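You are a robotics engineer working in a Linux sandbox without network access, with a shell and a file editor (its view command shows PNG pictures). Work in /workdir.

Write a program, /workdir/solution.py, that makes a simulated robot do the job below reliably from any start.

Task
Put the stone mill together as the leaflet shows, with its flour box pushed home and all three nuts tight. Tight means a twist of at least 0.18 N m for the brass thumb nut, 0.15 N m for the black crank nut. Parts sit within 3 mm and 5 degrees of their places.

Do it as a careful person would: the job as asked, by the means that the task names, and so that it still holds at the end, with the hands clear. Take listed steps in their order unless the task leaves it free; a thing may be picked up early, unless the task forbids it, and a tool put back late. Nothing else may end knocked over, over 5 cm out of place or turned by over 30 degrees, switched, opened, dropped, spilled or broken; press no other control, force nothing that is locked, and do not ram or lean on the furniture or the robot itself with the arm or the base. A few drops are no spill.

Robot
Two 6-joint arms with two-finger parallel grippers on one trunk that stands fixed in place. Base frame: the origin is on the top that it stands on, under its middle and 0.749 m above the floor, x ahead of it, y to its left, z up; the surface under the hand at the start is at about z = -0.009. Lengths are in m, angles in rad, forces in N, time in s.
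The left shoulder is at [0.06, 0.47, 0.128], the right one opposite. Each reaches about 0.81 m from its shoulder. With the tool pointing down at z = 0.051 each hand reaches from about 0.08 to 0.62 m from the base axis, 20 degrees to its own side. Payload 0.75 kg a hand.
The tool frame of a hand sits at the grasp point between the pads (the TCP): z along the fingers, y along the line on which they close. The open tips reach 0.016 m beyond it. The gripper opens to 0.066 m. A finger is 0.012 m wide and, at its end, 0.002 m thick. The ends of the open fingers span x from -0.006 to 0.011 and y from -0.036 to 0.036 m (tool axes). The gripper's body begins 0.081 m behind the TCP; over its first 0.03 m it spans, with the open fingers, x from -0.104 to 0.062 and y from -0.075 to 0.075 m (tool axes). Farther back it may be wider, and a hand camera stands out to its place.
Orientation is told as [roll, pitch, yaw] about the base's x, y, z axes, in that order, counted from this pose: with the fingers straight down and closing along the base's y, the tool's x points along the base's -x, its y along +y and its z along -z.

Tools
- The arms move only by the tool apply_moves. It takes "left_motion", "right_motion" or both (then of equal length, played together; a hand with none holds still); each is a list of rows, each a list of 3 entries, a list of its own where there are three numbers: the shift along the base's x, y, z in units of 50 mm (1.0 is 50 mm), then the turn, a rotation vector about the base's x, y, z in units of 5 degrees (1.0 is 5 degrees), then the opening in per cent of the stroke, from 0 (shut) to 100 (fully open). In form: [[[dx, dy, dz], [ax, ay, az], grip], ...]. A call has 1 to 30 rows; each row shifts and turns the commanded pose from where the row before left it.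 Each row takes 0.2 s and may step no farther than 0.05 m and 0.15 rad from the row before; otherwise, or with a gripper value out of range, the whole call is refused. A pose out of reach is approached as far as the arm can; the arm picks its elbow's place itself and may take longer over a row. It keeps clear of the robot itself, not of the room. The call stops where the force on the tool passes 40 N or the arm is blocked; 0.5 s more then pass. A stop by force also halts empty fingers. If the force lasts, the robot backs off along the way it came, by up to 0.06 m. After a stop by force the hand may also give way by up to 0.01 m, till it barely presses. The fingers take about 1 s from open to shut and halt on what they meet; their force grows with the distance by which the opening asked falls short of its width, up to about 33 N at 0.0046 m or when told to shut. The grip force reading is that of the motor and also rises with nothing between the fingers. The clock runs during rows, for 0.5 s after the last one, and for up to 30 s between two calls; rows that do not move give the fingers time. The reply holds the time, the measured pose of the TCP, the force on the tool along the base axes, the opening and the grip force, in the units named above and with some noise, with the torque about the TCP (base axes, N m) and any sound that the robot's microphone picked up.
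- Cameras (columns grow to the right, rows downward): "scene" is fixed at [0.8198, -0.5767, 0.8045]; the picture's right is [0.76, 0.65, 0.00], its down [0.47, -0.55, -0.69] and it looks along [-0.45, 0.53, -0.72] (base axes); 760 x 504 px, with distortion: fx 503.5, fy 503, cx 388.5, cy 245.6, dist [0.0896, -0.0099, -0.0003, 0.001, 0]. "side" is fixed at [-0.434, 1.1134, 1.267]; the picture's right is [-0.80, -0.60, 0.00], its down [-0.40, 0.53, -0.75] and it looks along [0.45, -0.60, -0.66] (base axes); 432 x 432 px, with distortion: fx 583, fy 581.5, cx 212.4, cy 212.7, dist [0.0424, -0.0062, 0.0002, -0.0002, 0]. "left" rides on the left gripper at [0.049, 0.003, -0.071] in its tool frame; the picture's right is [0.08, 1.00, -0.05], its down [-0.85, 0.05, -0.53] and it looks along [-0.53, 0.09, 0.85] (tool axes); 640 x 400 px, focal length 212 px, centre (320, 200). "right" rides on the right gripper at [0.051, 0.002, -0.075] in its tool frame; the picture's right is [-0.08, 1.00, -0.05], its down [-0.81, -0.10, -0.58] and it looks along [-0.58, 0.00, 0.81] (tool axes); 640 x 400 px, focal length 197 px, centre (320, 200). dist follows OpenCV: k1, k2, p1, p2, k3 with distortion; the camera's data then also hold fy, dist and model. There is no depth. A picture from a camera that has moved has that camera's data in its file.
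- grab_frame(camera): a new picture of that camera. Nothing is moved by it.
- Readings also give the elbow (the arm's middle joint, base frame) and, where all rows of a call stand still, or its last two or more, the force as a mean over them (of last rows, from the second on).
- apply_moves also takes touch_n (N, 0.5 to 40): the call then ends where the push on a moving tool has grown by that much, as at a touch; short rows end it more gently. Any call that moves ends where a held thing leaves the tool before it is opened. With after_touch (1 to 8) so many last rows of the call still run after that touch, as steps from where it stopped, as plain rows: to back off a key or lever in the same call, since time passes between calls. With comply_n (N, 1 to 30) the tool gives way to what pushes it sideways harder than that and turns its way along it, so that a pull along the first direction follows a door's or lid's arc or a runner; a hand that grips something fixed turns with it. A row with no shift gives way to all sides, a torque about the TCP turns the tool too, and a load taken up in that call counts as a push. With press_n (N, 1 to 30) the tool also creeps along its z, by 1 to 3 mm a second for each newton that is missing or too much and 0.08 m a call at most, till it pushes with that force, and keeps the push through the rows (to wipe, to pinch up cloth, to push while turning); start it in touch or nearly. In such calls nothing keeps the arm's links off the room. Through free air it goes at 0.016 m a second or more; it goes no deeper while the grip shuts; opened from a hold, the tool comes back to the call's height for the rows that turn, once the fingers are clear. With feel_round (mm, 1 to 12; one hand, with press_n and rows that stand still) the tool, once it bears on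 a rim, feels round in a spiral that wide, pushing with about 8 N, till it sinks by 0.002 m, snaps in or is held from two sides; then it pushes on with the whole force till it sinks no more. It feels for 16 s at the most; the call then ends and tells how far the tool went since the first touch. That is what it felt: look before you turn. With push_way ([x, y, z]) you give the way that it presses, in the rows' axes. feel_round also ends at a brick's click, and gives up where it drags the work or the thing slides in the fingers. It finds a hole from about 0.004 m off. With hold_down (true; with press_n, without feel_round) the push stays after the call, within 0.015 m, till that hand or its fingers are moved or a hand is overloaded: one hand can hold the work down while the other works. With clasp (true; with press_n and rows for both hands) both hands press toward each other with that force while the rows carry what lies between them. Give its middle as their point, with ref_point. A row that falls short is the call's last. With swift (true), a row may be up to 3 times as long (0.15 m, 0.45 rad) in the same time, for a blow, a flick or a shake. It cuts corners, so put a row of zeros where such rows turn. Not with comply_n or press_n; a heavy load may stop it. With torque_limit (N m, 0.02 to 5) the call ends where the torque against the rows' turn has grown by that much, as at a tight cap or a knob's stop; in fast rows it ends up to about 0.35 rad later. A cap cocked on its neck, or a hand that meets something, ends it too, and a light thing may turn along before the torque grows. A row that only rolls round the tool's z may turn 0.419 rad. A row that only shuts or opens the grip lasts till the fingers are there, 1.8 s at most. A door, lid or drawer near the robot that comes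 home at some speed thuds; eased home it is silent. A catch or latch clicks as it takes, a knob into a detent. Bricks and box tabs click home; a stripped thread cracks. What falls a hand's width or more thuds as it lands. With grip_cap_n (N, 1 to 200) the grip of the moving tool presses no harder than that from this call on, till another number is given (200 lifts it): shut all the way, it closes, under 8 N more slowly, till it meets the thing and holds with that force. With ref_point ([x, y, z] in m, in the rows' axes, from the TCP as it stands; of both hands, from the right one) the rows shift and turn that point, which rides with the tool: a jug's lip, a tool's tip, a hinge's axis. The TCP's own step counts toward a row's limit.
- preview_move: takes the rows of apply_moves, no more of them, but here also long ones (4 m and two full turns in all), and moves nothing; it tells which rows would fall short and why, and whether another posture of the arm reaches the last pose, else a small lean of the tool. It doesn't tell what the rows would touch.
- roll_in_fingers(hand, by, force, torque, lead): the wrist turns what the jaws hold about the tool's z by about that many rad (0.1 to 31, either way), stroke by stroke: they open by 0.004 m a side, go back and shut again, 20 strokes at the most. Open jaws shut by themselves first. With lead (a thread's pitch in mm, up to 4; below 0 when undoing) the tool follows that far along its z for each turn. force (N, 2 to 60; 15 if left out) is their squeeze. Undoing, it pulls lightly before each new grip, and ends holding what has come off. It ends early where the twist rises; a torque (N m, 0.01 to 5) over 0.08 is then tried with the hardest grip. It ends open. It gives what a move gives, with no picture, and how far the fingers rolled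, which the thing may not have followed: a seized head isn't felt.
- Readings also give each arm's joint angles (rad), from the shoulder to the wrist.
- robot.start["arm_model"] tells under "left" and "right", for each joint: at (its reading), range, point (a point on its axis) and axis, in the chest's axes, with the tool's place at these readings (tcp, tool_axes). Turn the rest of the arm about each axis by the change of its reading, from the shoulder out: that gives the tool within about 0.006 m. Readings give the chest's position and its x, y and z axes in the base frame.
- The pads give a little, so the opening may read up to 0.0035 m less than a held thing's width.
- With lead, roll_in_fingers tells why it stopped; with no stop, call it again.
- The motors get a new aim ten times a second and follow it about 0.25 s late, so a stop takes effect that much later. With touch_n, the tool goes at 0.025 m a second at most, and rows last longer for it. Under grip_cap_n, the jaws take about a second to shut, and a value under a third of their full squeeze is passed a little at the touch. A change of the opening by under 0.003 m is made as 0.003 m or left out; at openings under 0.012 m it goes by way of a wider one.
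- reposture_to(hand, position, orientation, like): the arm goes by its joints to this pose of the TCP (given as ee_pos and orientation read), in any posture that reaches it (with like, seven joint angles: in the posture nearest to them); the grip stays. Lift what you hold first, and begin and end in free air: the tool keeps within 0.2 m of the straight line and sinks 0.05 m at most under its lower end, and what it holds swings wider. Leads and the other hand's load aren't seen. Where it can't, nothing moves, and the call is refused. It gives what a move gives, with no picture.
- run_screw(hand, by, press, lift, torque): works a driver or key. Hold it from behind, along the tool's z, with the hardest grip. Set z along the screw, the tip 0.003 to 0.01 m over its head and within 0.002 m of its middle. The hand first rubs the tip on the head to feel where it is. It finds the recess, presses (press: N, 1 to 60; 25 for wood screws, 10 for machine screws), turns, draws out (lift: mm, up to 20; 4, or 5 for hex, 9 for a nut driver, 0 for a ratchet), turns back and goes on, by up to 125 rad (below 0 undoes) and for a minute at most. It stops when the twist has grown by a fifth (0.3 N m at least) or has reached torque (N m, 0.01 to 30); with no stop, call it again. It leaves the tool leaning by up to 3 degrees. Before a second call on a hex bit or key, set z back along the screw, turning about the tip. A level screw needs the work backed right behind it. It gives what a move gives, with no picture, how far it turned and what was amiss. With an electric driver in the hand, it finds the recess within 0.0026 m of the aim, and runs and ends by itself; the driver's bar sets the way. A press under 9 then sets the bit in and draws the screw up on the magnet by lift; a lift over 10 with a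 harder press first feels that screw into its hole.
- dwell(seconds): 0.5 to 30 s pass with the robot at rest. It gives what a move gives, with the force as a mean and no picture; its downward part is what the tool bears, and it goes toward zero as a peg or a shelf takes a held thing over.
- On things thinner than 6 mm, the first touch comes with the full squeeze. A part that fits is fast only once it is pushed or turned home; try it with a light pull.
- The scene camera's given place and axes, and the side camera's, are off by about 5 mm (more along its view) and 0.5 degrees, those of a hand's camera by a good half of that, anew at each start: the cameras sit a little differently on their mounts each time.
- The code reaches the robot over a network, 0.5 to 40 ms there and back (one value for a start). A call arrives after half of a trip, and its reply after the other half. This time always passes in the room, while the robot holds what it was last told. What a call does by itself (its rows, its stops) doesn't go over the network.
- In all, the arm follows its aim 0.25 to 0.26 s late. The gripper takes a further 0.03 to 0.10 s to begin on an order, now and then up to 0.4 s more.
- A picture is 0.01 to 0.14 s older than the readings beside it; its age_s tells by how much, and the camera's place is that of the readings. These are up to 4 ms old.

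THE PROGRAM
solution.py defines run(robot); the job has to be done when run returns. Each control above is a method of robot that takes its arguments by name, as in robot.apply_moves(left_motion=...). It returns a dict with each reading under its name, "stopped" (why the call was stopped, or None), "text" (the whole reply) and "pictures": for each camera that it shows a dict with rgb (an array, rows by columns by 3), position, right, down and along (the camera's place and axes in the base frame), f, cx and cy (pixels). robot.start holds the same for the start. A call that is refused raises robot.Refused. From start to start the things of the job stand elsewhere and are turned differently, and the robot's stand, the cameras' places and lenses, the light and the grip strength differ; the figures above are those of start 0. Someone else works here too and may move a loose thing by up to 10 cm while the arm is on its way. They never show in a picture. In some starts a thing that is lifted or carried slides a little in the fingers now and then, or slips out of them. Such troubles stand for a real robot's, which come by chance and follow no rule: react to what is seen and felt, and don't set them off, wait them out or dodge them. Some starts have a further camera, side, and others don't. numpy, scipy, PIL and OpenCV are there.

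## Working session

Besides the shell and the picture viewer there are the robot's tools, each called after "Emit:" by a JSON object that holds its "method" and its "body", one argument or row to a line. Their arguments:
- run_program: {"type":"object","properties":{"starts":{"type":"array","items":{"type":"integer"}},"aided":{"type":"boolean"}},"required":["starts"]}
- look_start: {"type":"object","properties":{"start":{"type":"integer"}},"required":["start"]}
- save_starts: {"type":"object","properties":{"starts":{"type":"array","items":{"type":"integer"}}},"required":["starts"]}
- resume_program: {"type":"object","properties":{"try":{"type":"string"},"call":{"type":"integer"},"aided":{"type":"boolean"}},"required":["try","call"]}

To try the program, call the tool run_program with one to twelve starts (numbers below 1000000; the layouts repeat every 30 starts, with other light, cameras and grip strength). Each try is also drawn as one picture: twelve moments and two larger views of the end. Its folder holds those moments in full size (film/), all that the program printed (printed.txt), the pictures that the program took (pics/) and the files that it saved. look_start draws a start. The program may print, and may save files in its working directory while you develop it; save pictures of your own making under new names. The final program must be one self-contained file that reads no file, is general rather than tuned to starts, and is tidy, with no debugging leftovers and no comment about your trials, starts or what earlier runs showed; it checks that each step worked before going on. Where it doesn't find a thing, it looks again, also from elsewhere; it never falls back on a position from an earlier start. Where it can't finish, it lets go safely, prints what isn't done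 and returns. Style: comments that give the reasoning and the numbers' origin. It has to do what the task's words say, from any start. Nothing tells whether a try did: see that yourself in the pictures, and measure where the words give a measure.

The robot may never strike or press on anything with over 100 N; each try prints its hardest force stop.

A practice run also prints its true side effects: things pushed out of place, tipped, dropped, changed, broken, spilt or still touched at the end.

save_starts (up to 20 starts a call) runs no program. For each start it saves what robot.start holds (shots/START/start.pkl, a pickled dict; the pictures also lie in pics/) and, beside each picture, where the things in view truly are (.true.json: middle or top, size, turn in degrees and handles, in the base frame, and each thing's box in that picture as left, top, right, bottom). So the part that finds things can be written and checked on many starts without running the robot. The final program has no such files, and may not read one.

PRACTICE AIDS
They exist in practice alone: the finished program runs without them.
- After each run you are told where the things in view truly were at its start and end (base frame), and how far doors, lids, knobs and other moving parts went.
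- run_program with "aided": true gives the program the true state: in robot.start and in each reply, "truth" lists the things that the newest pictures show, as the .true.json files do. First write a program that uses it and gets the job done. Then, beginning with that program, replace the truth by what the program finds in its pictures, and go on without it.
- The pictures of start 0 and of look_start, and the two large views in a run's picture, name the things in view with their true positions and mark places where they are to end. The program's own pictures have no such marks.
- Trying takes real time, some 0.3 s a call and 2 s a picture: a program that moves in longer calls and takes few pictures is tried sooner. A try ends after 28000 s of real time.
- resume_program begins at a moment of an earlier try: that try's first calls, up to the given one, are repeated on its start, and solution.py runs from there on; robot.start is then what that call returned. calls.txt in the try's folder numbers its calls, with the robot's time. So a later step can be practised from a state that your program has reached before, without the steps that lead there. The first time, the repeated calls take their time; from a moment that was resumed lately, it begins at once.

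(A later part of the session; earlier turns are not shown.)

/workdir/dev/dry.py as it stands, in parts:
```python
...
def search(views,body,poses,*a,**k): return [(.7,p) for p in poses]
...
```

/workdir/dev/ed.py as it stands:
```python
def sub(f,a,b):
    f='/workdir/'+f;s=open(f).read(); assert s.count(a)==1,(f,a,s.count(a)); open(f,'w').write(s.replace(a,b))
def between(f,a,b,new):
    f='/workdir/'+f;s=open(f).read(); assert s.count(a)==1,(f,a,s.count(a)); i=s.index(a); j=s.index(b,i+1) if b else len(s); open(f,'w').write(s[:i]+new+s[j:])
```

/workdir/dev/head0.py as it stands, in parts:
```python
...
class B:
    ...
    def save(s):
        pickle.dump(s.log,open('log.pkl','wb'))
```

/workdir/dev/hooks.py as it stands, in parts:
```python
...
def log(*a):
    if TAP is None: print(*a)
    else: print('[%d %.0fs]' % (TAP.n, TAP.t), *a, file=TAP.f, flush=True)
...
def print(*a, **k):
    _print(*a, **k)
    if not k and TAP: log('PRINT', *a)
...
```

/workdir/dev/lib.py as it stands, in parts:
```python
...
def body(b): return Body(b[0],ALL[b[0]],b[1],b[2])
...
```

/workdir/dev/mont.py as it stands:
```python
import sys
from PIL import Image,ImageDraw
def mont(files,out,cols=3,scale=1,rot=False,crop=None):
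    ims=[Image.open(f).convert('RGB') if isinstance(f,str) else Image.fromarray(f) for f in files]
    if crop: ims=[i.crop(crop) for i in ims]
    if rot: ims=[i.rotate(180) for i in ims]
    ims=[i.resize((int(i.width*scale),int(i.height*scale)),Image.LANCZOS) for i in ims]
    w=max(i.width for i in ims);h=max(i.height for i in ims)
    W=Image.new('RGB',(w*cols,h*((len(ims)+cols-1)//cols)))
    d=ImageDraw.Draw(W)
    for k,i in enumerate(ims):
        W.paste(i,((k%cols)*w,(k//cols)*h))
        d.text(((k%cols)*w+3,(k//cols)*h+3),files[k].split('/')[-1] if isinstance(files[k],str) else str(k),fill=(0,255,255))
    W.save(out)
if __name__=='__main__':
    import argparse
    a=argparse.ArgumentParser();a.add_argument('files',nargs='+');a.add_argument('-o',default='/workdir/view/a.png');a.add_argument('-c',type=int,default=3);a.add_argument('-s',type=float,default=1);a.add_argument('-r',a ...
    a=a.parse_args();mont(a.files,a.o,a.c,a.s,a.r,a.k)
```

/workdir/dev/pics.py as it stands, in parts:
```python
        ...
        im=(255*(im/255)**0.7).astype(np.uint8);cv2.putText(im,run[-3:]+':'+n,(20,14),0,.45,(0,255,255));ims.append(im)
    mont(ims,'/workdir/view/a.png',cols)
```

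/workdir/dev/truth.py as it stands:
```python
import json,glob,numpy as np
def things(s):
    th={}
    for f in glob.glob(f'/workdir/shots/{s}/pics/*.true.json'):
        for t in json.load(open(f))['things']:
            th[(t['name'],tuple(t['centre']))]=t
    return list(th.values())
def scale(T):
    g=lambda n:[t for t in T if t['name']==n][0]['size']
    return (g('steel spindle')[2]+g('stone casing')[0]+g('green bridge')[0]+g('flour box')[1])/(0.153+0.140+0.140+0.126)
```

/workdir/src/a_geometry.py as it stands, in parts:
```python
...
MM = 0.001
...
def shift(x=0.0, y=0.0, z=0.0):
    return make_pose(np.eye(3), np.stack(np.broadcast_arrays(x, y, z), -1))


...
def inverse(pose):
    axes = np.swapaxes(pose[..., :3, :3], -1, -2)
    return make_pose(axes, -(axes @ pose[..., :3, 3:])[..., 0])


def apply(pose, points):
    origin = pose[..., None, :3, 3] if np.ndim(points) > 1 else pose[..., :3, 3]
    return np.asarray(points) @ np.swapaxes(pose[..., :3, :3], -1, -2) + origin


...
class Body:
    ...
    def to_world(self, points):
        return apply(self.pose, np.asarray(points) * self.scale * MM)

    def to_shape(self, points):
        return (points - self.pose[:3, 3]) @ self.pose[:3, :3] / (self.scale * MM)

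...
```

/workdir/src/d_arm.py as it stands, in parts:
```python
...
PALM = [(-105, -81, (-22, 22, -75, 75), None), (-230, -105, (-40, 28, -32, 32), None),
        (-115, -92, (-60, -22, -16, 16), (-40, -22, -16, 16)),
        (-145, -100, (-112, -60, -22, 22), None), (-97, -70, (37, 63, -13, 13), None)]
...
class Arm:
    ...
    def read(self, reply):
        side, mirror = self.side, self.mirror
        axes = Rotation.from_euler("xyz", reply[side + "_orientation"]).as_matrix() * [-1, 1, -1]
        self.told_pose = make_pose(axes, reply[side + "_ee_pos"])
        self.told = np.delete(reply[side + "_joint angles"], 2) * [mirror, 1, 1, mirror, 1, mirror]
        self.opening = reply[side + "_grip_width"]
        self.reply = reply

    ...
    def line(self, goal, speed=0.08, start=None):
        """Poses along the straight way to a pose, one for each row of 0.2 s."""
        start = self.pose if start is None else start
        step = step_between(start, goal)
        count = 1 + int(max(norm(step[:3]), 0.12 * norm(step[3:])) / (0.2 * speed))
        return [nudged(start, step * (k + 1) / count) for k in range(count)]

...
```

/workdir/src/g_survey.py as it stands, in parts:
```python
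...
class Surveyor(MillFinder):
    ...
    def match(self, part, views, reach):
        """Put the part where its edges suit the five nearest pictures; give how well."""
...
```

```bash
cd /workdir; for r in 151 152 153 155 156 157 158 160 161 163 167 170; do echo "== $r"; awk '/STATE bush/{exit} {print}' runs/027_start$r/out.log | grep -E "SLIDE|REACH box|SEEN box|PRINT|STOP|SOUND" | sed -E 's/\[[0-9]+ ([0-9]+)s\]/\1/; s/ +/ /g; s/\[[-0-9. ]+\] -> .*//; s/.*STOP apply.*force.*/S/; s/ \[\(.*//; s/SLIDE/SL/; s/REACH box//; s/SEEN box 2/SEEN/' | cut -c1-60 | awk '{printf "%s|", $0}' | sed 's/S|/S/g' | cut -c1-800; echo; done
```

```text
== 151
374  left cost 3.1 tilt -10 w 12 |418 SL True [-133.9 0.5 7.7 0.1 -0.2 0.2]|431 SL True [-91.3 -0. 8.6 -0. 0. 0.1]|434  right cost 2.3 tilt 10 w 17 |480 SL False [-49.5 0.5 8.7 0.2 -0. 0.2]|498 SEEN 0.55 [-49.8 0.1 7.4 0.4 0.9 -0.1]|

== 152
375  left cost 3.1 tilt -20 w 12 |418 SL False [-141.1 -0.3 9. 0. -0.1 -0.2]|425 SL True [-135.5 0.8 9. -0.1 0.1 0.2]|447 SL True [-94.1 -0.9 10.3 -0.2 -0.2 -0. ]|450  right cost 2.0 tilt 10 w 17 |503 SL True [-43.7 0.4 8. 0.1 0. -0.1]|520 SEEN 0.62 [-49.4 0.2 8.3 0.7 -2.3 0.7]|

== 153
344  left cost 2.9 tilt -10 w 12 |382 SL True [-135. 0.6 7.3 0. 0.1 -0.2]|S404 SL True [-89.2 -0.9 10.4 0.1 0. 0.2]|406  right cost 2.4 tilt 20 w 16 |455 SL True [-45.7 1. 8.2 -0. 0.2 0.3]|473 SEEN 0.61 [-50.8 0.5 7.7 -0.8 1.4 -0. ]|

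== 155
340  left cost 2.0 tilt 0 w 12 |372 SL True [-134.6 0.4 8.8 0. 0. -0.1]|S397 SL True [-92.2 -1.8 10.4 -0.4 -0.1 0.3]|400  left cost 2.3 tilt 10 w 17 |S442 SL False [-47.3 -0.4 9.8 -0.1 0.1 0.2]|457 SEEN 0.60 [-52.4 -1. 8.9 -0. -0.2 0.2]|457  left cost 2.6 tilt -20 w 17 |484 SL True [-46. -0.7 8.7 -0.3 -0.2 -0. ]|500 SEEN 0.57 [-51.4 -1.2 8.4 -0.5 -2.5 0.4]|500  left cost 2.9 tilt 33 w 17 |529 SL True [-45.9 0.4 8.7 0.1 -0.1 0. ]|546 SEEN 0.49 [-50.5 0.4 8.6 -0. -0.3 -0.8]|

== 156
342  left cost 2.4 tilt 20 w 13 |376 SL True [-136.5 0.2 9. 0.1 -0.2 0.1]|390 SL True [-93.3 0.4 8.4 0.1 -0.2 -0.3]|393  left cost 2.3 tilt 10 w 18 |SSSSSS454 SL True [-43.1 -0.7 10.5 -0.2 -0. -0.2]|471 SEEN 0.68 [-52.3 -0.7 9.1 -0.3 0.1 0.1]|471  left cost 2.4 tilt -20 w 18 |497 SL False [-48.9 -0.5 8. -0.3 -0. 0.3]|514 SEEN 0.58 [-51.6 -0.6 9.5 0.3 -2.3 0.8]|514  left cost 2.9 tilt 33 w 18 |550 SL True [-45.4 0.1 9.2 0. -0.2 0.1]|566 SEEN 0.64 [-50.2 -0.2 8.4 -0.3 -0. -0. ]|

== 157
338  left cost 2.2 tilt 0 w 11 |379 SL False [-141. 2.7 11.6 0.1 -0.2 -0.5]|393 SL True [-136.2 -0.4 8.4 -0.2 -0. -0.1]|S419 SL True [-89.3 -0.9 10. -0.2 0.1 0.2]|422  left cost 2.5 tilt 18 w 16 |465 SL True [-45.1 -1.1 8.7 -0. -0. -0.1]|483 SEEN 0.63 [-52.1 -0.7 9. 0.7 0.4 -0.1]|483  left cost 2.8 tilt -20 w 16 |511 SL True [-45.7 -0.9 8.1 0.1 0.1 -0.2]|528 SEEN 0.54 [-52.4 -0.9 5.5 -0.8 6.2 -0.4]|528  right cost 2.8 tilt 25 w 16 |571 SL True [-43.9 -0.6 8.9 -0. -0.1 0.1]|588 SEEN 0.55 [-48.7 0.1 9. -0.6 -2.7 -1.2]|

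== 158
361  left cost 3.5 tilt 30 w 12 |404 SL False [-139.6 -1. 7.8 0.1 -0.3 0. ]|414 SL True [-140. 0.6 7.7 0.1 0.3 -0.1]|S441 SL True [-94.6 0. 10.6 -0.1 0.1 0.1]|443  right cost 2.6 tilt 18 w 16 |SSS506 SL True [-44.7 0. 8.7 -0. -0.1 0.2]|523 SEEN 0.60 [-53.4 1.5 8.8 0.8 1.9 -1.3]|523  left cost 2.7 tilt 25 w 16 |566 SL True [-44.4 -0.3 9. 0.2 -0. -0.1]|581 SEEN 0.48 [-49.9 -0.8 8.4 -0.7 -1.7 0.4]|

== 160
347  left cost 2.2 tilt 0 w 11 |382 SL True [-134.8 -0.1 8.4 -0.1 -0.1 0.1]|400 SL True [-91.7 -1.3 9.7 -0.3 0. 0.2]|402  left cost 2.5 tilt 18 w 16 |440 SL True [-45.3 -0.4 7.9 0. -0. -0. ]|455 SEEN 0.62 [-50.2 -0.8 8.9 -0.1 -2.9 0. ]|

== 161
346  right cost 3.8 tilt -10 w 4 |380  right cost 2.5 tilt -20 w 13 |414 SL True [-134.4 -0.1 8.4 -0. -0. -0.2]|429 SL True [-95.3 0.3 7.6 -0. 0.3 0.1]|432  left cost 2.3 tilt 18 w 18 |483 SL True [-46.3 -0.8 8.9 -0.3 0. 0.2]|500 SEEN 0.56 [-55. 0.5 9.4 1.7 -0.1 -0.1]|500  left cost 2.5 tilt -20 w 18 |532 SL True [-45.5 -1.1 9.2 -0.2 -0. 0.1]|548 SEEN 0.49 [-51.6 -0.9 8.7 1.1 0.1 0.3]|548  left cost 2.7 tilt 33 w 18 |573 SL True [-46.2 -0.9 8.3 -0.2 -0.3 -0.2]|590 SEEN 0.52 [-49.8 -0.6 8.4 -0.5 -0.2 -0.4]|

== 163
286  left cost 2.2 tilt -10 w 12 |338 SL True [-136.3 0.4 8.4 0.1 0.3 -0.1]|357 SL True [-93.8 -0.7 9. -0.1 -0.1 -0.2]|360  left cost 2.1 tilt 10 w 17 |397 SL False [-51. -0.6 8.8 -0. 0.1 0.1]|413 SEEN 0.54 [-51. -0.3 9. -0.4 -0.8 -0.4]|413  left cost 2.4 tilt -20 w 17 |446 SL True [-46.2 -0.7 8.6 -0.2 0. 0. ]|470 SEEN 0.49 [-48.9 -1.2 7.6 1.5 -2.7 1.2]|

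== 167
341  right cost 5.4 tilt 0 w 12 |381  left cost 4.5 tilt -40 w 12 |438 SL True [-135.3 0.3 8.2 0.1 -0. -0.1]|455 SL True [-92.7 1.1 7.9 0.4 -0.4 -0.5]|459  left cost 1.8 tilt 25 w 17 |497 SL True [-45.1 -0.6 7.5 -0.2 0. 0.3]|513 SEEN 0.45 [-53.8 -0. 9.2 1.4 0.7 0.8]|513  left cost 2.2 tilt -20 w 17 |533 SL True [-45.3 -0.2 7.8 -0.3 -0. 0.4]|552 SEEN 0.43 [-53. -0.4 8.6 -0. -0.5 0.8]|552  left cost 2.5 tilt 36 w 17 |575 SL True [-46.6 -1.8 9.1 -0. -0.3 -0.5]|593 SEEN 0.40 [-51.6 0.5 9.7 -0.1 -2. -1. ]|593 PRINT At the box: the box isn't where it was.|607 SEEN 0.37 [-51.5 0.4 9.5 -0.5 -1.4 -1.6]|1059 SEEN 0.37 [-51.8 0.1 9.7 0.9 -1.9 0.1]|1477 PRINT CRASH in quick_find|

== 170
346  right cost 3.4 tilt 30 w 12 |389 SL True [-135.6 -0.7 9.2 -0.2 0. -0.2]|S412 SL True [-92.1 -0.5 10. 0.2 0. 0.3]|415  left cost 2.4 tilt 10 w 16 |462 SL True [-43.7 0.9 6.8 0.1 0.2 0. ]|480 SEEN 0.52 [-50.8 -1.1 9. -2.2 -0.2 -0.2]|
```

```bash
cd /workdir && for r in 151 152 153 155 156 157 158 160 161 163 170; do echo "$r $(grep -E 'REACH bush' runs/027_start$r/out.log | tail -1 | cut -d' ' -f5-9) $(grep TRIAL runs/027_start$r/out.log | awk '{printf "%s", substr($5,1,1)}')"; done; grep -h TRIAL runs/027_start{151,153,158,163}/out.log | grep -v " in " | sed -E 's/ +/ /g; s/^\[[0-9]+ //' | cut -c1-140 | head -40; grep -h TEXT runs/027_start1*/out.log | sed -E 's/^\[[0-9]+ [0-9]+s\] *//; s/[0-9]+\.[0-9]+/X/g' | sort | uniq -c | sort -rn | cut -c1-330 | head
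```

```text
151 right cost 3.4 tilt 0 iiifpfpfpfpfpfpfpfpfpfpfpfpfpfpfpfpfpfpf
152 right cost 4.4 tilt 0 iiififpfpfpfpfpfpfpfpfpfpfpfpfpfpfpfpfpf
153 right cost 3.7 tilt 10 pfiipfpfpfpfpfpfpfpfpfpfpfpfpfpfpfpfpfpf
155 left cost 4.0 tilt 0 iiififpfpfpfpfpfpfpfpfpfpfpfpfpfpfpfpfpf
156 left cost 3.4 tilt 0 iiiiiiifiiiipfpfpfpfpfpfpfpfpfpfpfpfpfpf
157 left cost 4.4 tilt 10 pfpfpfpfpfpfpfpfpfpfpfpfpfpfpfpfpfpfpfpf
158 right cost 3.7 tilt 10 pfpfpfpfpfpfpfpfpfpfpfpfpfpfpfpfpfpfpfpf
160 left cost 4.0 tilt 10 pfpfpfpfpfpfp
161 left cost 3.2 tilt 0 iiiiiiiiiipfpfpfpfpfpfpfpfpfpfpfpfpfpfpf
163 left cost 3.6 tilt 0 iiifpfpfpfpfpfpfpfpfpfpfpfpfpfpfpfpfpfpf
170 left cost 2.7 tilt 10 pfpfpfpfpfpfpfpfpfpfpfpfpfpfpfpfpfpfpfpf
573s] TRIAL 3 feel [-0.9 1.2] 67.3 feel 57.5 xy [2.5 3.9] seen 62.9 slid [-1.8 -5.6 -1.7]
592s] TRIAL 4 push [ 1. -1.] 66.6 61.6 59.0 59.0 push 59.0 58.9 58.9 58.9 xy [ 1. -1.] seen 59.6 slid [ 1.8 -1.8 1.7]
612s] TRIAL 5 feel [ 0.3 -0.1] 63.3 59.5 59.4 feel 59.5 xy [ 0.6 -0.1] seen 59.9 slid [ 0.4 -0.3 0.4]
626s] TRIAL 6 push [0.3 0. ] 66.1 64.0 63.0 62.9 push 62.2 59.9 59.8 59.8 xy [ 0.9 -1.5] seen 60.5 slid [ 1.4 -0.6 14.9]
652s] TRIAL 7 feel [0.4 1.9] 66.2 64.8 64.5 feel 62.2 xy [0.8 0.2] seen 63.8 slid [-1.2 -0.5 1.7]
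667s] TRIAL 8 push [ 2.4 -0.2] 67.7 67.5 push 67.7 67.5 67.6 67.7 xy [2. 0.2] seen 67.9 slid [ 0.7 -0.7 0.7]
691s] TRIAL 9 feel [ 1.2 -1.3] 68.0 67.7 feel 67.4 xy [0.3 1.6] seen 68.1 slid [-0.1 -0. -0.1]
705s] TRIAL 10 push [ 2.5 -0.1] 68.7 68.2 push 68.0 68.0 67.6 67.4 xy [2.7 0.8] seen 67.8 slid [ 0.1 -0. 0.1]
718s] TRIAL 11 feel [3.3 0.6] 67.9 feel 66.7 xy [5.8 3.8] seen 67.2 slid [-0.1 0.1 -0.2]
732s] TRIAL 12 push [-0.5 -2.4] 68.2 68.5 push 68.5 68.4 68.1 67.5 xy [-0.4 -1.5] seen 67.8 slid [ 0.1 -0.1 0.2]
747s] TRIAL 13 feel [ 2. -0.8] 68.4 feel 68.3 xy [3.4 2. ] seen 68.3 slid [-0. 0. -0.1]
759s] TRIAL 14 push [ 2.7 -0.8] 68.8 68.6 push 68.4 68.4 67.9 67.9 xy [2.5 0.3] seen 68.3 slid [0. 0. 0.1]
779s] TRIAL 15 feel [ 2. -1.5] 68.8 feel 68.4 xy [2.3 0.7] seen 68.9 slid [ 0. -0. 0.]
794s] TRIAL 16 push [ 3.5 -0.1] 68.4 68.3 push 68.3 68.1 68.0 68.2 xy [3.4 0.4] seen 68.7 slid [-0. 0. -0.]
812s] TRIAL 17 feel [ 2.2 -0.3] 68.3 68.1 feel 68.3 xy [3.7 1.6] seen 68.7 slid [-0. -0. 0.]
825s] TRIAL 18 push [ 0.4 -2.4] 69.5 68.6 push 68.5 68.1 68.1 68.5 xy [-0.2 -2.1] seen 68.6 slid [ 0.1 -0.1 0. ]
847s] TRIAL 19 feel [ 2.4 -0.4] 68.5 feel 65.8 xy [3.4 0.3] seen 66.5 slid [-0.1 0. -0.3]
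858s] TRIAL 20 push [ 2. -1.8] 69.1 push 68.9 68.6 68.1 68.1 xy [2.6 0.2] seen 68.2 slid [0.1 0. 0.2]
877s] TRIAL 21 feel [ 1. -1.] 68.7 68.6 feel 68.8 xy [1.1 0.5] seen 69.0 slid [ 0. -0. 0.]
889s] TRIAL 22 push [ 3.7 -0.2] 68.3 push 68.5 68.2 68.1 68.3 xy [ 3.2 -0.1] seen 68.5 slid [-0. 0. 0.]
908s] TRIAL 23 feel [ 2.2 -0.9] 68.5 feel 67.9 xy [2.7 2.2] seen 68.3 slid [-0.1 0. -0.2]
919s] TRIAL 24 push [ 2.7 -0.9] 68.5 push 68.3 68.8 68.3 68.2 xy [ 2.4 -0.6] seen 68.5 slid [ 0.1 -0. 0.2]
937s] TRIAL 25 feel [ 1.2 -0.8] 68.3 68.2 feel 67.8 xy [3.2 1.2] seen 67.8 slid [-0.1 0. -0.1]
946s] TRIAL 26 push [ 1.8 -1. ] 68.3 push 68.3 68.3 68.2 68.1 xy [ 1.8 -0.8] seen 68.4 slid [ 0.1 -0.1 0.1]
960s] TRIAL 27 feel [2.1 0.1] 68.2 feel 67.9 xy [3.4 1.5] seen 67.9 slid [-0. 0. -0.1]
974s] TRIAL 28 push [ 1.7 -0.6] 68.7 68.4 push 68.5 68.4 68.4 68.1 xy [ 2.1 -0.2] seen 68.1 slid [ 0. -0. 0.1]
991s] TRIAL 29 feel [ 1.1 -1.7] 68.6 feel 68.1 xy [ 0. -1.4] seen 68.4 slid [-0. 0. 0.]
1002s] TRIAL 30 push [ 1.4 -1.3] 68.7 68.6 push 68.1 68.3 68.3 68.1 xy [ 1.1 -1. ] seen 68.7 slid [0. 0. 0.]
1023s] TRIAL 31 feel [ 0.3 -2. ] 68.4 68.1 feel 68.1 xy [2.4 1. ] seen 68.9 slid [-0. -0. -0.1]
1036s] TRIAL 32 push [ 2.5 -1.6] 68.8 push 68.5 68.1 68.2 67.9 xy [ 3.5 -0. ] seen 68.1 slid [-0. 0.1 0. ]
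1053s] TRIAL 33 feel [ 2.8 -0.1] 68.6 68.3 feel 66.8 xy [5.4 3.4] seen 67.4 slid [-0.1 0. -0.1]
1066s] TRIAL 34 push [ 1.3 -1.5] 68.4 68.3 push 68.5 68.3 68.1 68.1 xy [ 1.5 -1.1] seen 68.3 slid [ 0.1 -0.1 0.2]
1086s] TRIAL 35 feel [ 1.1 -1.6] 69.0 feel 67.9 xy [3.1 3. ] seen 68.0 slid [-0.1 0. -0.2]
1099s] TRIAL 36 push [ 2.1 -1.7] 69.0 push 69.2 69.0 68.9 69.2 xy [ 2. -1.7] seen 68.9 slid [0.1 0. 0.2]
1121s] TRIAL 37 feel [ 2.6 -1.2] 68.7 68.6 feel 68.9 xy [3.5 1. ] seen 69.3 slid [-0. 0.1 0. ]
1132s] TRIAL 38 push [ 1.7 -2.2] 68.9 push 68.9 68.6 68.6 68.9 xy [ 1.6 -2.1] seen 68.6 slid [ 0.1 -0.1 0. ]
1154s] TRIAL 39 feel [ 2.3 -0.9] 68.3 feel 65.4 xy [6.3 1.9] seen 66.3 slid [-0.1 -0. -0.3]
562s] TRIAL 0 push [ 0.4 -0.5] 64.3 62.4 60.2 60.2 push 60.2 60.0 60.0 60.0 xy [ 0.1 -0.8] seen 60.0 slid [ 0.4 -0.4 0.5]
594s] TRIAL 1 feel [-0.1 -0.7] 65.6 61.9 59.6 59.5 feel 59.6 xy [ 0.7 -2. ] seen 59.1 slid [1.5 0.8 5.1]
629s] TRIAL 4 push [ 0.1 -0.6] 65.1 60.1 58.3 57.9 push 58.1 58.1 57.2 57.2 xy [ 0.1 -1. ] seen 56.8 slid [0.7 0.1 2.3]
      8 TEXT ['stops so far: 9, the hardest at 40 N']
      8 TEXT ['stops so far: 6, the hardest at 40 N']
      6 TEXT []
      6 TEXT ['stops so far: 1, the hardest at 40 N']
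      5 TEXT ['stops so far: 5, the hardest at 40 N']
      4 TEXT ['stops so far: 8, the hardest at 40 N']
      4 TEXT ['stops so far: 7, the hardest at 40 N']
      3 TEXT ['stops so far: 4, the hardest at 40 N']
      3 TEXT ['stops so far: 3, the hardest at 40 N']
      3 TEXT ['stops so far: 20, the hardest at 40 N']
```

```bash
cd /workdir && cat > dev/stall.py <<'EOF'
exec(open('/workdir/dev/lib.py').read())
import re
for r in ('153','157','158','160','170','151','156','161','163','152','155'):
    V,M=pickle.load(open(f'runs/027_start{r}/log.pkl','rb')); V={v['n']:v for v in V}
    k=0
    for l in open(f'runs/027_start{r}/out.log'):
        if 'TRIAL' in l and ' in ' not in l:
            n=int(l[1:].split()[0]); v=V[n]; B=body(v['mill'][0]); T=v['tool']
            tips=B.to_world([[0,-56,171.5],[0,56,171.5],[0,-20.1,72.5],[0,20.1,72.5]])
            ft=apply(T,np.array([[x,y,16] for x in(-2.2,7.6) for y in (-10,10)])*MM)
            print(r,l.split()[3:5],l.split('seen')[1].split()[0],'sc %.3f'%B.scale,'tcp z %.1f'%B.to_shape(T[:3,3])[2],'ftip %.1f'%B.to_shape(ft)[:,2].min(),(apply(inverse(T),tips)*1000).round().astype(int).tolist())
            k+=1
            if k==2: break
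EOF
python dev/stall.py
```

```text
153 ['0', 'push'] 60.0 sc 0.948 tcp z 88.9 ftip 71.8 [[-34, 0, -85], [70, 1, -67], [-17, 0, 13], [21, 0, 19]]
153 ['1', 'feel'] 59.1 sc 0.948 tcp z 88.6 ftip 71.4 [[-33, -2, -85], [71, 4, -67], [-15, -2, 13], [22, 0, 19]]
157 ['0', 'push'] 63.8 sc 0.937 tcp z 88.8 ftip 71.4 [[70, -1, -66], [-33, 0, -84], [21, 0, 19], [-16, 1, 13]]
157 ['1', 'feel'] 64.8 sc 0.937 tcp z 89.1 ftip 71.8 [[74, -4, -64], [-29, 4, -85], [23, -1, 20], [-14, 2, 13]]
158 ['0', 'push'] 63.9 sc 0.946 tcp z 88.8 ftip 71.7 [[-32, 0, -85], [72, 1, -67], [-15, 0, 13], [23, 0, 20]]
158 ['1', 'feel'] 64.8 sc 0.946 tcp z 89.6 ftip 72.2 [[-30, 3, -85], [74, 6, -64], [-15, 1, 14], [22, 2, 21]]
160 ['0', 'push'] 60.2 sc 0.925 tcp z 87.1 ftip 69.6 [[70, 0, -67], [-32, 0, -85], [21, 0, 18], [-16, 0, 11]]
160 ['1', 'feel'] 55.7 sc 0.925 tcp z 83.4 ftip 65.8 [[60, 3, -77], [-43, 1, -85], [20, 1, 12], [-17, 0, 9]]
170 ['0', 'push'] 61.9 sc 0.945 tcp z 88.2 ftip 71.1 [[-33, -1, -85], [71, -1, -68], [-15, 0, 13], [23, 0, 19]]
170 ['1', 'feel'] 60.3 sc 0.945 tcp z 87.5 ftip 69.7 [[-39, -5, -85], [66, -8, -71], [-16, 0, 12], [21, -1, 17]]
151 ['3', 'feel'] 62.9 sc 0.981 tcp z 87.5 ftip 70.8 [[-44, -28, -84], [50, 28, -80], [-16, -13, 14], [18, 6, 15]]
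151 ['4', 'push'] 59.6 sc 0.981 tcp z 82.1 ftip 65.7 [[-44, -27, -88], [51, 28, -88], [-13, -10, 9], [21, 10, 9]]
156 ['7', 'feel'] 55.0 sc 1.050 tcp z 81.4 ftip 66.0 [[55, -30, -93], [-46, 29, -96], [21, -10, 10], [-16, 11, 9]]
156 ['12', 'push'] 59.3 sc 1.050 tcp z 82.4 ftip 67.0 [[58, -31, -92], [-44, 27, -95], [24, -11, 11], [-13, 10, 10]]
161 ['10', 'push'] 55.7 sc 1.038 tcp z 83.2 ftip 67.6 [[-36, -31, -96], [64, 28, -85], [-17, -11, 9], [19, 10, 14]]
161 ['11', 'feel'] 65.5 sc 1.038 tcp z 86.4 ftip 70.8 [[-32, -31, -93], [68, 27, -80], [-12, -13, 13], [24, 8, 17]]
163 ['3', 'feel'] 53.3 sc 0.974 tcp z 84.5 ftip 67.8 [[-45, -28, -83], [49, 28, -86], [-12, -10, 12], [22, 10, 11]]
163 ['4', 'push'] 61.7 sc 0.974 tcp z 86.9 ftip 69.5 [[-62, -27, -74], [32, 28, -88], [-18, -9, 17], [16, 10, 12]]
152 ['3', 'feel'] 54.5 sc 0.968 tcp z 82.5 ftip 65.8 [[-44, -25, -87], [50, 30, -85], [-14, -10, 9], [19, 10, 10]]
152 ['5', 'feel'] 57.2 sc 0.968 tcp z 83.5 ftip 65.7 [[-56, -22, -81], [37, 32, -88], [-16, -9, 12], [18, 10, 9]]
155 ['3', 'feel'] 53.4 sc 0.960 tcp z 83.3 ftip 66.1 [[-51, -27, -81], [42, 26, -88], [-14, -10, 12], [20, 9, 9]]
155 ['5', 'feel'] 54.1 sc 0.960 tcp z 82.8 ftip 65.5 [[-52, -26, -81], [42, 27, -89], [-14, -10, 11], [19, 9, 8]]
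```

```bash
cd /workdir && cat > dev/stall2.py <<'EOF'
# stud/spindle tips in the tool frame: at stalls (red) and when free (green)
exec(open('/workdir/dev/lib.py').read())
import glob,re
free,st=[],[]
for r in sorted(sum((glob.glob(f'runs/{p}_*') for p in sys.argv[1:]),[])):
    V,M=pickle.load(open(f'{r}/log.pkl','rb')); L=open(f'{r}/out.log').read().split('\n')
    stall={}
    for i,l in enumerate(L):
        if 'TRIAL' in l and ' in ' not in l: stall[int(l[1:].split()[0])]=0
    T=[(int(m[1]),float(m[2]),float(m[3].split()[2])) for l in L if (m:=re.match(r'\[(\d+) .* to \[ *\S+ +(\S+) *\] err \[(.*?)\]',l))]
    for a,b in zip(T,T[1:]):
        if b[0]==a[0]+1 and b[1]>a[1]+3: stall[b[0]+1]=b[1]+b[2]-a[1]-a[2]
    for v in V:
        if not v['mill']: continue
        B=body(v['mill'][0]); tips=B.to_world([[0,-56,171.5],[0,56,171.5]])
        for b in v['mill']:
            if b[0]=='spindle': tips=np.vstack([tips,body(b).to_world([0,0,148.4])])
        h=v['held'][v['side']]
        P=apply(inverse(shift(z=-stall.get(v['n'],0)*MM)@v['tool']),tips)*1000
        for p in P:
            if p[2]<-50 and p[0]<0:
                (st if v['n'] in stall else free).append((*p,r[5:],h and h[0]))
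import matplotlib;matplotlib.use('Agg');import matplotlib.pyplot as plt
f,ax=plt.subplots(1,2,figsize=(13,5))
for D,c in ((free,'g'),(st,'r')):
    A=np.array([d[:3] for d in D]); k=abs(A[:,1])<22; ax[0].plot(A[k,0],-A[k,2],c+'.',ms=4); k=A[:,2]<-82; ax[1].plot(A[k,0],A[k,1],c+'.',ms=4)
for a in ax:a.grid();a.set_xlim(-140,0)
ax[1].set_ylim(-60,60)
plt.tight_layout();plt.savefig('view/a.png',dpi=70)
seen=set()
for d in st:
    if d[4]!='bush' and (d[3],d[4],round(d[0]/30)) not in seen: seen.add((d[3],d[4],round(d[0]/30))); print(d[3][-3:],d[4],np.round(d[:3]),end='; ')
EOF
python dev/stall2.py 023 027 2>&1 | tail -5
```

```text
Traceback (most recent call last):
  File "/workdir/dev/stall2.py", line 23, in <module>
    import matplotlib;matplotlib.use('Agg');import matplotlib.pyplot as plt
    ^^^^^^^^^^^^^^^^^
ModuleNotFoundError: No module named 'matplotlib'
```

```bash
cd /workdir && python - <<'EOF'
exec(open('/workdir/dev/ed.py').read())
between('dev/stall2.py','import matplotlib;','seen=set()','''im=np.full((400,900,3),255,np.uint8)
for x in range(0,141,20):
    for o in (0,450): cv2.line(im,(o+3*x,0),(o+3*x,400),(200,200,200)); cv2.putText(im,str(-x),(o+3*x,395),0,.35,(0,0,0))
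for z in range(50,180,10): cv2.line(im,(0,400-3*(z-45)),(430,400-3*(z-45)),(220,220,220)); cv2.putText(im,str(z),(425,400-3*(z-45)),0,.35,(0,0,0))
for y in range(-60,61,20): cv2.line(im,(450,200-3*y),(900,200-3*y),(220,220,220)); cv2.putText(im,str(y),(875,200-3*y),0,.35,(0,0,0))
for D,c in ((free,(0,170,0)),(st,(255,0,0))):
    for x,y,z,*_ in D:
        if abs(y)<22: cv2.circle(im,(int(-3*x),int(400-3*(-z-45))),2,c,-1)
        if z<-82: cv2.circle(im,(int(450-3*x),int(200-3*y)),2,c,-1)
Image.fromarray(im).save('view/a.png')
''')
EOF
python dev/stall2.py 023 027 2>&1 | tail -5
```

```text
122 runner [-33.   1. -84.]; 123 bed [-33.   2. -86.]; 123 runner [-32.  -0. -84.]; 137 bed [-36.  -1. -85.]; 137 runner [-33.   1. -85.]; 140 bed [-35.  -1. -85.]; 140 runner [-32.   1. -85.]; 
```

View /workdir/view/a.png

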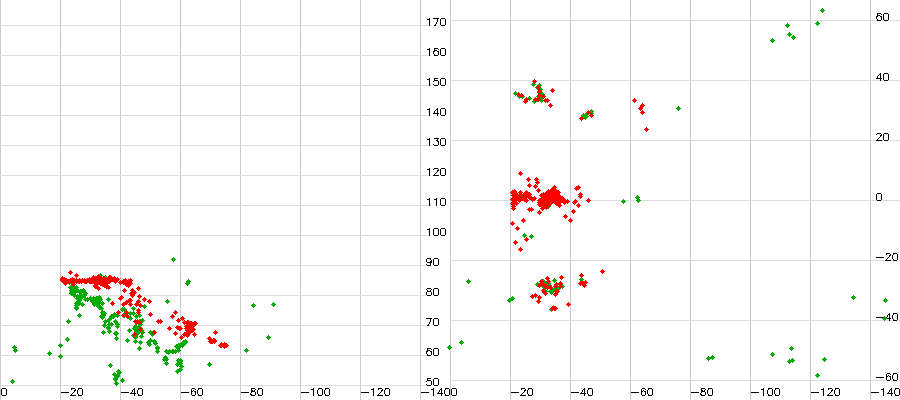

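```bash
cd /workdir && python - <<'EOF'
exec(open('/workdir/dev/ed.py').read())
sub('src/d_arm.py','''(-115, -92, (-60, -22, -16, 16), (-40, -22, -16, 16)),''','''(-115, -84, (-66, -22, -21, 21), (-52, -22, -21, 21)),''')
EOF
sed -n 39,74p dev/lib.py; cat dev/fitparts.py; cat dev/mont.py; ls runs/027_start161/ov | grep seen; ls runs/027_start167/ov | grep seen | head -4
```

```text
def fitdims(fn,D,free,obs,spreads=(3,2,1.5,1,1),sig=3.0,verbose=True):
    """obs: list of dict(views,pose,prior,leeway,scale); fn(D)->Shape"""
    D=dict(D)
    for sp in spreads:
        S=fn(D);pert=[]
        feat=lambda P,T:np.c_[P,3*unit(T)]
        for k in free:
            S2=fn({**D,k:D[k]+0.02});pert.append((S2,cKDTree(feat(S2.points,S2.tangents))))
        fn(D)
        n=len(free);H=np.eye(n)/sig**2;g=np.zeros(n);sup=[];keep=[]
        for o in obs:
            b=Body('x',S,o['pose'],o.get('scale',1))
            f=fit_pose(o['views'],[b],o['leeway'],spreads=(sp,),prior=o['prior'],others=o.get('others',()));o['pose']=f.pose;b=b.at(f.pose);sup.append(f.support);o['fit']=f
            J=[];W=[];Rr=[]
            for v in o['views']:
                P,A=v.edges(b,o.get('others',()))
                if len(P)<3: continue
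                m,w,sl=match_edges(v,P,A,sp);Pl=b.to_shape(P);Al=A@b.pose[:3,:3]
                cols=[]
                for S2,T in pert:
                    i=T.query(feat(Pl,Al))[1];d=S2.points[i]-Pl;t2=unit(S2.tangents[i]);d-=t2*np.sum(d*t2,1)[:,None]
                    d[norm(d)>0.06]=0
                    cols.append(np.sum(sl*(d@b.pose[:3,:3].T*b.scale*MM),1)/0.02)
                J.append(np.c_[np.array(cols).T,sl,np.cross(P-b.pose[:3,3],sl)]);W.append(w);Rr.append(m)
            if not J: continue
            J=np.vstack(J);W=np.concatenate(W)/2.25;Rr=np.concatenate(Rr)
            A=(J.T*W)@J;bb=(J.T*W)@Rr;K=np.diag(1/np.maximum(o['leeway'],1e-6)**2)
            A[n:,n:]+=K;bb[n:]+=K@step_between(o['pose'],o['prior'])
            X=np.linalg.solve(A[n:,n:],np.c_[A[n:,:n],bb[n:]]);H+=A[:n,:n]-A[:n,n:]@X[:,:n];g+=bb[:n]-A[:n,n:]@X[:,n];keep.append((o,X))
        dx=np.linalg.solve(H,g)
        for o,X in keep:o['pose']=nudged(o['pose'],X[:,n]-X[:,:n]@dx)
        for k,x in zip(free,dx):D[k]=float(D[k]+x)
    if verbose:
        print('support',np.round(np.mean(sup),3),np.round(np.min(sup),3))
        print(', '.join(f'{k}={D[k]:.2f}({s:.2f})' for k,s in zip(free,np.sqrt(np.diag(np.linalg.inv(H))))))
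    return D
from closeups import *
FIX=dict(base='sy hd',box='py ph pz',bush='r h hz',bed='r h',runner='r h',spindle='h',casing='h ey',hopper='r h',pillar='r h',bridge='ey h mr',thumb='h',cap='h',crank='h r',block='s h')
ims=[];ALL=[]
for name in sys.argv[1:]:
    obs=[]
    for s,w,b in gather(name):
        lee=[.004]*3+[.02 if name=='spindle' else .005]*2+[.015];best=None
        for k in [0]:
            c=b.shape.middle[:2]*b.scale*MM;P=b.pose@shift(*c)@turn(2,k*np.pi/2)@shift(*-c)
            f=max((fit_pose([w],[b.at(P2)],lee,spreads=(3,2,1),prior=P) for _,P2 in search([w],b,[shift(*(d*unit(b.middle-w.eye)))@P for d in(-.008,-.004,0,.004,.008)],0.008)),key=lambda f:f.support)
            if best is None or f.support>best[0].support:best=(f,P,k)
        f,P,k=best
        if f.support>0.55: obs.append(dict(s=s,name=name,views=[w],pose=f.pose,prior=P,leeway=lee,scale=b.scale))
    print(name,len(obs))
    D=DD[name]=fitdims(FN[name],DD[name],[k for k in DD[name] if k not in FIX[name].split()],obs,spreads=(5,4,3,2,2,1.5,1,1,.8) if name in('box','hopper') else(3,2,2,1.5,1,1,.8),sig=1.5)
    E=np.array([step_between(o['prior'],o['pose']) for o in obs])*1000;print('   pose-truth',E.mean(0),E.std(0))
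    ALL+=[(o['s'],name,o['views'][0].rec,o['prior'],o['pose'],o['fit'].information,o['fit'].support,o['scale']) for o in obs]
    obs.sort(key=lambda o:unit(o['views'][0].eye-o['pose'][:3,3])[2])
    for o in(obs[1],obs[-2]):ims.append(overlay(o['views'][0],[Body('f',FN[name](D),o['pose'],o['scale'])],crop='auto',size=320 if len(sys.argv)>7 else 480,pad=5))
pickle.dump(DD,open('dev/dims.pkl','wb'))
mont(ims,'view/a.png',6 if len(sys.argv)>7 else 4)
pickle.dump(ALL,open('dev/partobs.pkl','wb'))
import sys
from PIL import Image,ImageDraw
def mont(files,out,cols=3,scale=1,rot=False,crop=None):
    ims=[Image.open(f).convert('RGB') if isinstance(f,str) else Image.fromarray(f) for f in files]
    if crop: ims=[i.crop(crop) for i in ims]
    if rot: ims=[i.rotate(180) for i in ims]
    ims=[i.resize((int(i.width*scale),int(i.height*scale)),Image.LANCZOS) for i in ims]
    w=max(i.width for i in ims);h=max(i.height for i in ims)
    W=Image.new('RGB',(w*cols,h*((len(ims)+cols-1)//cols)))
    d=ImageDraw.Draw(W)
    for k,i in enumerate(ims):
        W.paste(i,((k%cols)*w,(k//cols)*h))
        d.text(((k%cols)*w+3,(k//cols)*h+3),files[k].split('/')[-1] if isinstance(files[k],str) else str(k),fill=(0,255,255))
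    W.save(out)
if __name__=='__main__':
    import argparse
    a=argparse.ArgumentParser();a.add_argument('files',nargs='+');a.add_argument('-o',default='/workdir/view/a.png');a.add_argument('-c',type=int,default=3);a.add_argument('-s',type=float,default=1);a.add_argument('-r',action='store_true');a.add_argument('-k',type=int,nargs=4)
    a=a.parse_args();mont(a.files,a.o,a.c,a.s,a.r,a.k)
0222seen.jpg
0226seen.jpg
0255seen.jpg
0258seen.jpg
0285seen.jpg
0289seen.jpg
0229seen.jpg
0233seen.jpg
0259seen.jpg
0263seen.jpg
```

```bash
cd /workdir && python dev/mont.py runs/027_start161/ov/{0222,0226,0289}seen.jpg runs/027_start167/ov/{0229,0233}seen.jpg $(ls runs/027_start157/ov/*seen* | head -1) -c 3 -s 0.9
```

```text
(no output)
```

View /workdir/view/a.png

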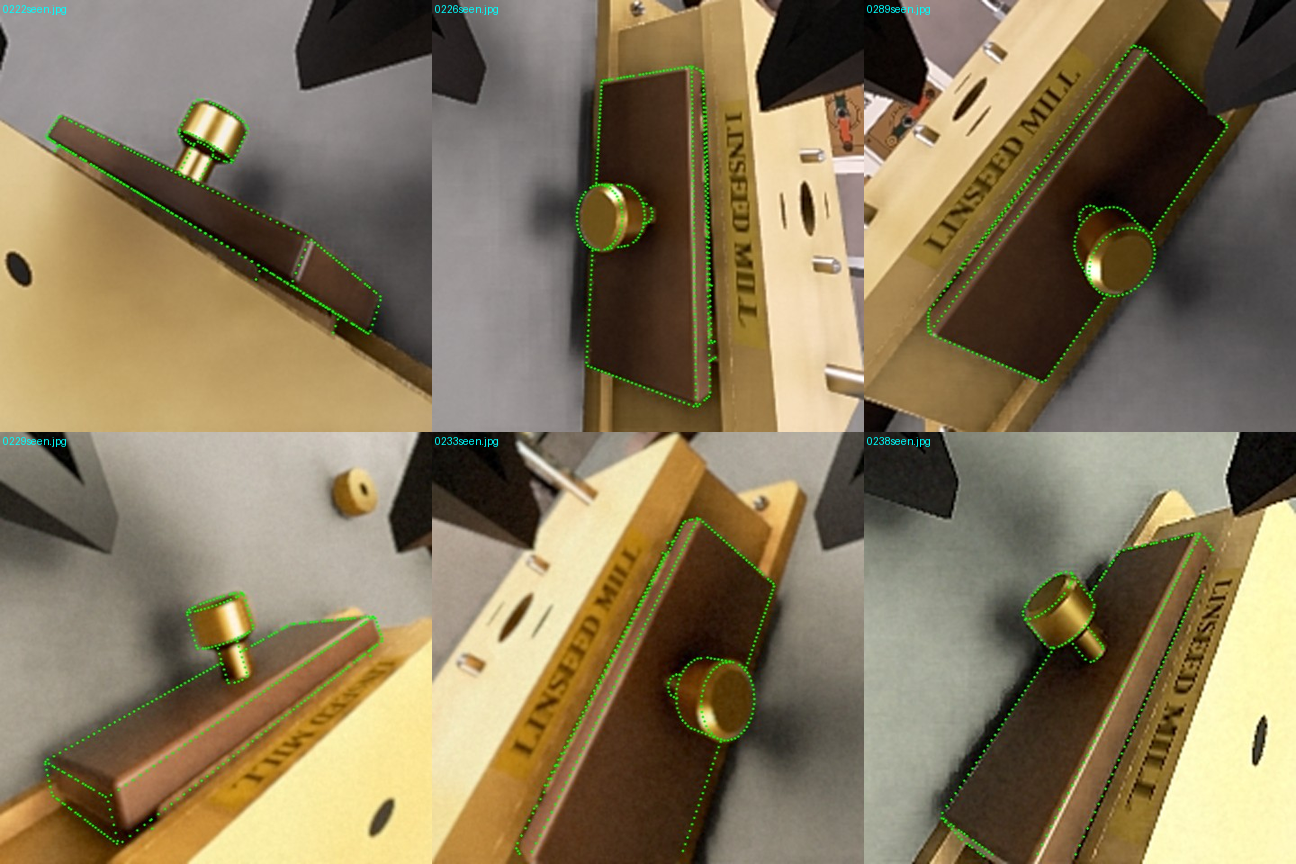

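```bash
cd /workdir && for r in 151 152 153 155 156 157 158 160 161 163 167 170; do echo -n "$r: "; awk '/REACH bush/{exit} {print}' runs/027_start$r/out.log | python -c "
import sys,re
o=[];last=None
for l in sys.stdin:
    m=re.search(r'to \[ *(\S+).*err \[ *(\S+).*push (\d+)',l)
    if m:
        x=round(-49.5-float(m[1])-float(m[2]))
        if last is None or abs(x-last)>=2: o.append('%s:%d'%(m[3],x)); last=x
        f=m[3]
    elif 'SLIDE' in l: o.append('(%s)|'%f); last=None
    elif 'STOP' in l: o.append('S')
    elif 'SOUND' in l: o.append(l[-40:])
    elif 'SEEN box' in l: o.append('seen%.1f'%(-49.5-float(l.split('[')[2].split()[0])))
print(*o)" | cut -c1-420; done
```

```text
151: 
152: 0:94 0:92 (6)| 0:95 0:92 0:86 (0)| 0:84 0:80 0:73 0:65 0:56 12:53 12:48 12:45 (12)| 0:44 9:41 12:38 12:32 12:21 10:13 10:4 10:-1 16:-6 (16)| seen-0.1
153: 0:93 0:86 (0)| 0:81 0:74 0:69 12:64 12:57 S 15:47 13:40 (13)| 0:39 12:33 12:23 10:13 8:5 8:0 8:-2 11:-4 (11)| seen1.3
155: 0:92 0:86 (0)| 0:81 0:78 15:75 15:69 15:58 13:50 S 13:48 16:42 (16)| 0:43 15:41 15:36 15:28 15:19 15:11 15:1 16:-1 S (19)| seen2.9 0:1 15:-1 18:-3 (18)| seen1.9 0:3 15:1 21:-4 (21)| seen1.0
156: 0:94 0:87 (0)| 0:84 0:78 0:70 0:60 0:50 0:44 (0)| 0:44 18:37 18:25 16:15 S 17:9 S 17:4 S 17:-2 S S S 23:-7 (23)| seen2.8 0:0 (6)| seen2.1 0:3 15:1 18:-3 (18)| seen0.7
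157: 0:94 0:92 (6)| 0:92 0:87 (12)| 0:86 18:83 18:80 18:75 18:68 18:60 18:54 S 21:49 21:40 (21)| 0:40 18:37 18:33 18:28 18:22 18:15 18:8 18:0 18:-2 24:-4 (24)| seen2.6 0:2 18:-1 18:-4 (18)| seen2.9 0:3 18:-1 21:-5 (21)| seen-0.8
158: 0:94 0:91 (6)| 0:89 0:86 (0)| 0:88 0:83 0:77 0:70 15:68 18:63 18:57 S 21:45 (21)| 0:45 18:39 18:30 16:26 16:24 16:20 S 16:16 S 16:12 S 19:7 19:-5 (19)| seen3.9 0:3 21:-2 24:-5 (24)| seen0.4
160: 0:94 0:88 0:85 (0)| 0:83 0:78 0:71 0:61 0:52 9:49 12:42 (12)| 0:42 12:37 12:29 12:18 10:9 10:2 10:0 13:-3 (16)| seen0.7
161: 0:94 0:88 0:86 (0)| 0:83 0:78 0:72 0:64 0:55 0:46 (0)| 0:48 9:46 15:37 15:27 13:17 11:10 11:2 11:-4 (11)| seen5.5 0:4 15:-1 15:-4 (15)| seen2.1 0:2 15:-3 (15)| seen0.3
163: 0:94 0:90 0:86 (0)| 0:83 0:79 6:75 6:71 6:64 6:57 6:49 6:44 (6)| 0:47 6:45 9:39 9:27 7:17 5:10 5:4 5:2 (11)| seen1.5 0:0 18:-3 (18)| seen-0.6
167: 0:92 0:86 (0)| 0:82 0:75 0:66 0:56 0:47 6:45 9:43 (9)| 0:40 6:36 6:32 6:30 9:26 9:21 9:14 9:5 9:-4 (9)| seen4.3 0:2 6:-2 6:-4 (6)| seen3.5 0:5 9:-1 (9)| seen2.1 seen2.0 seen2.3
170: 0:93 0:91 0:84 (0)| 0:83 0:77 0:71 0:64 0:56 0:40 3:51 9:46 S 9:38 12:49 (12)| 0:36 3:38 6:40 6:26 4:13 2:0 2:-7 5:-2 8:0 (8)| seen1.3
```

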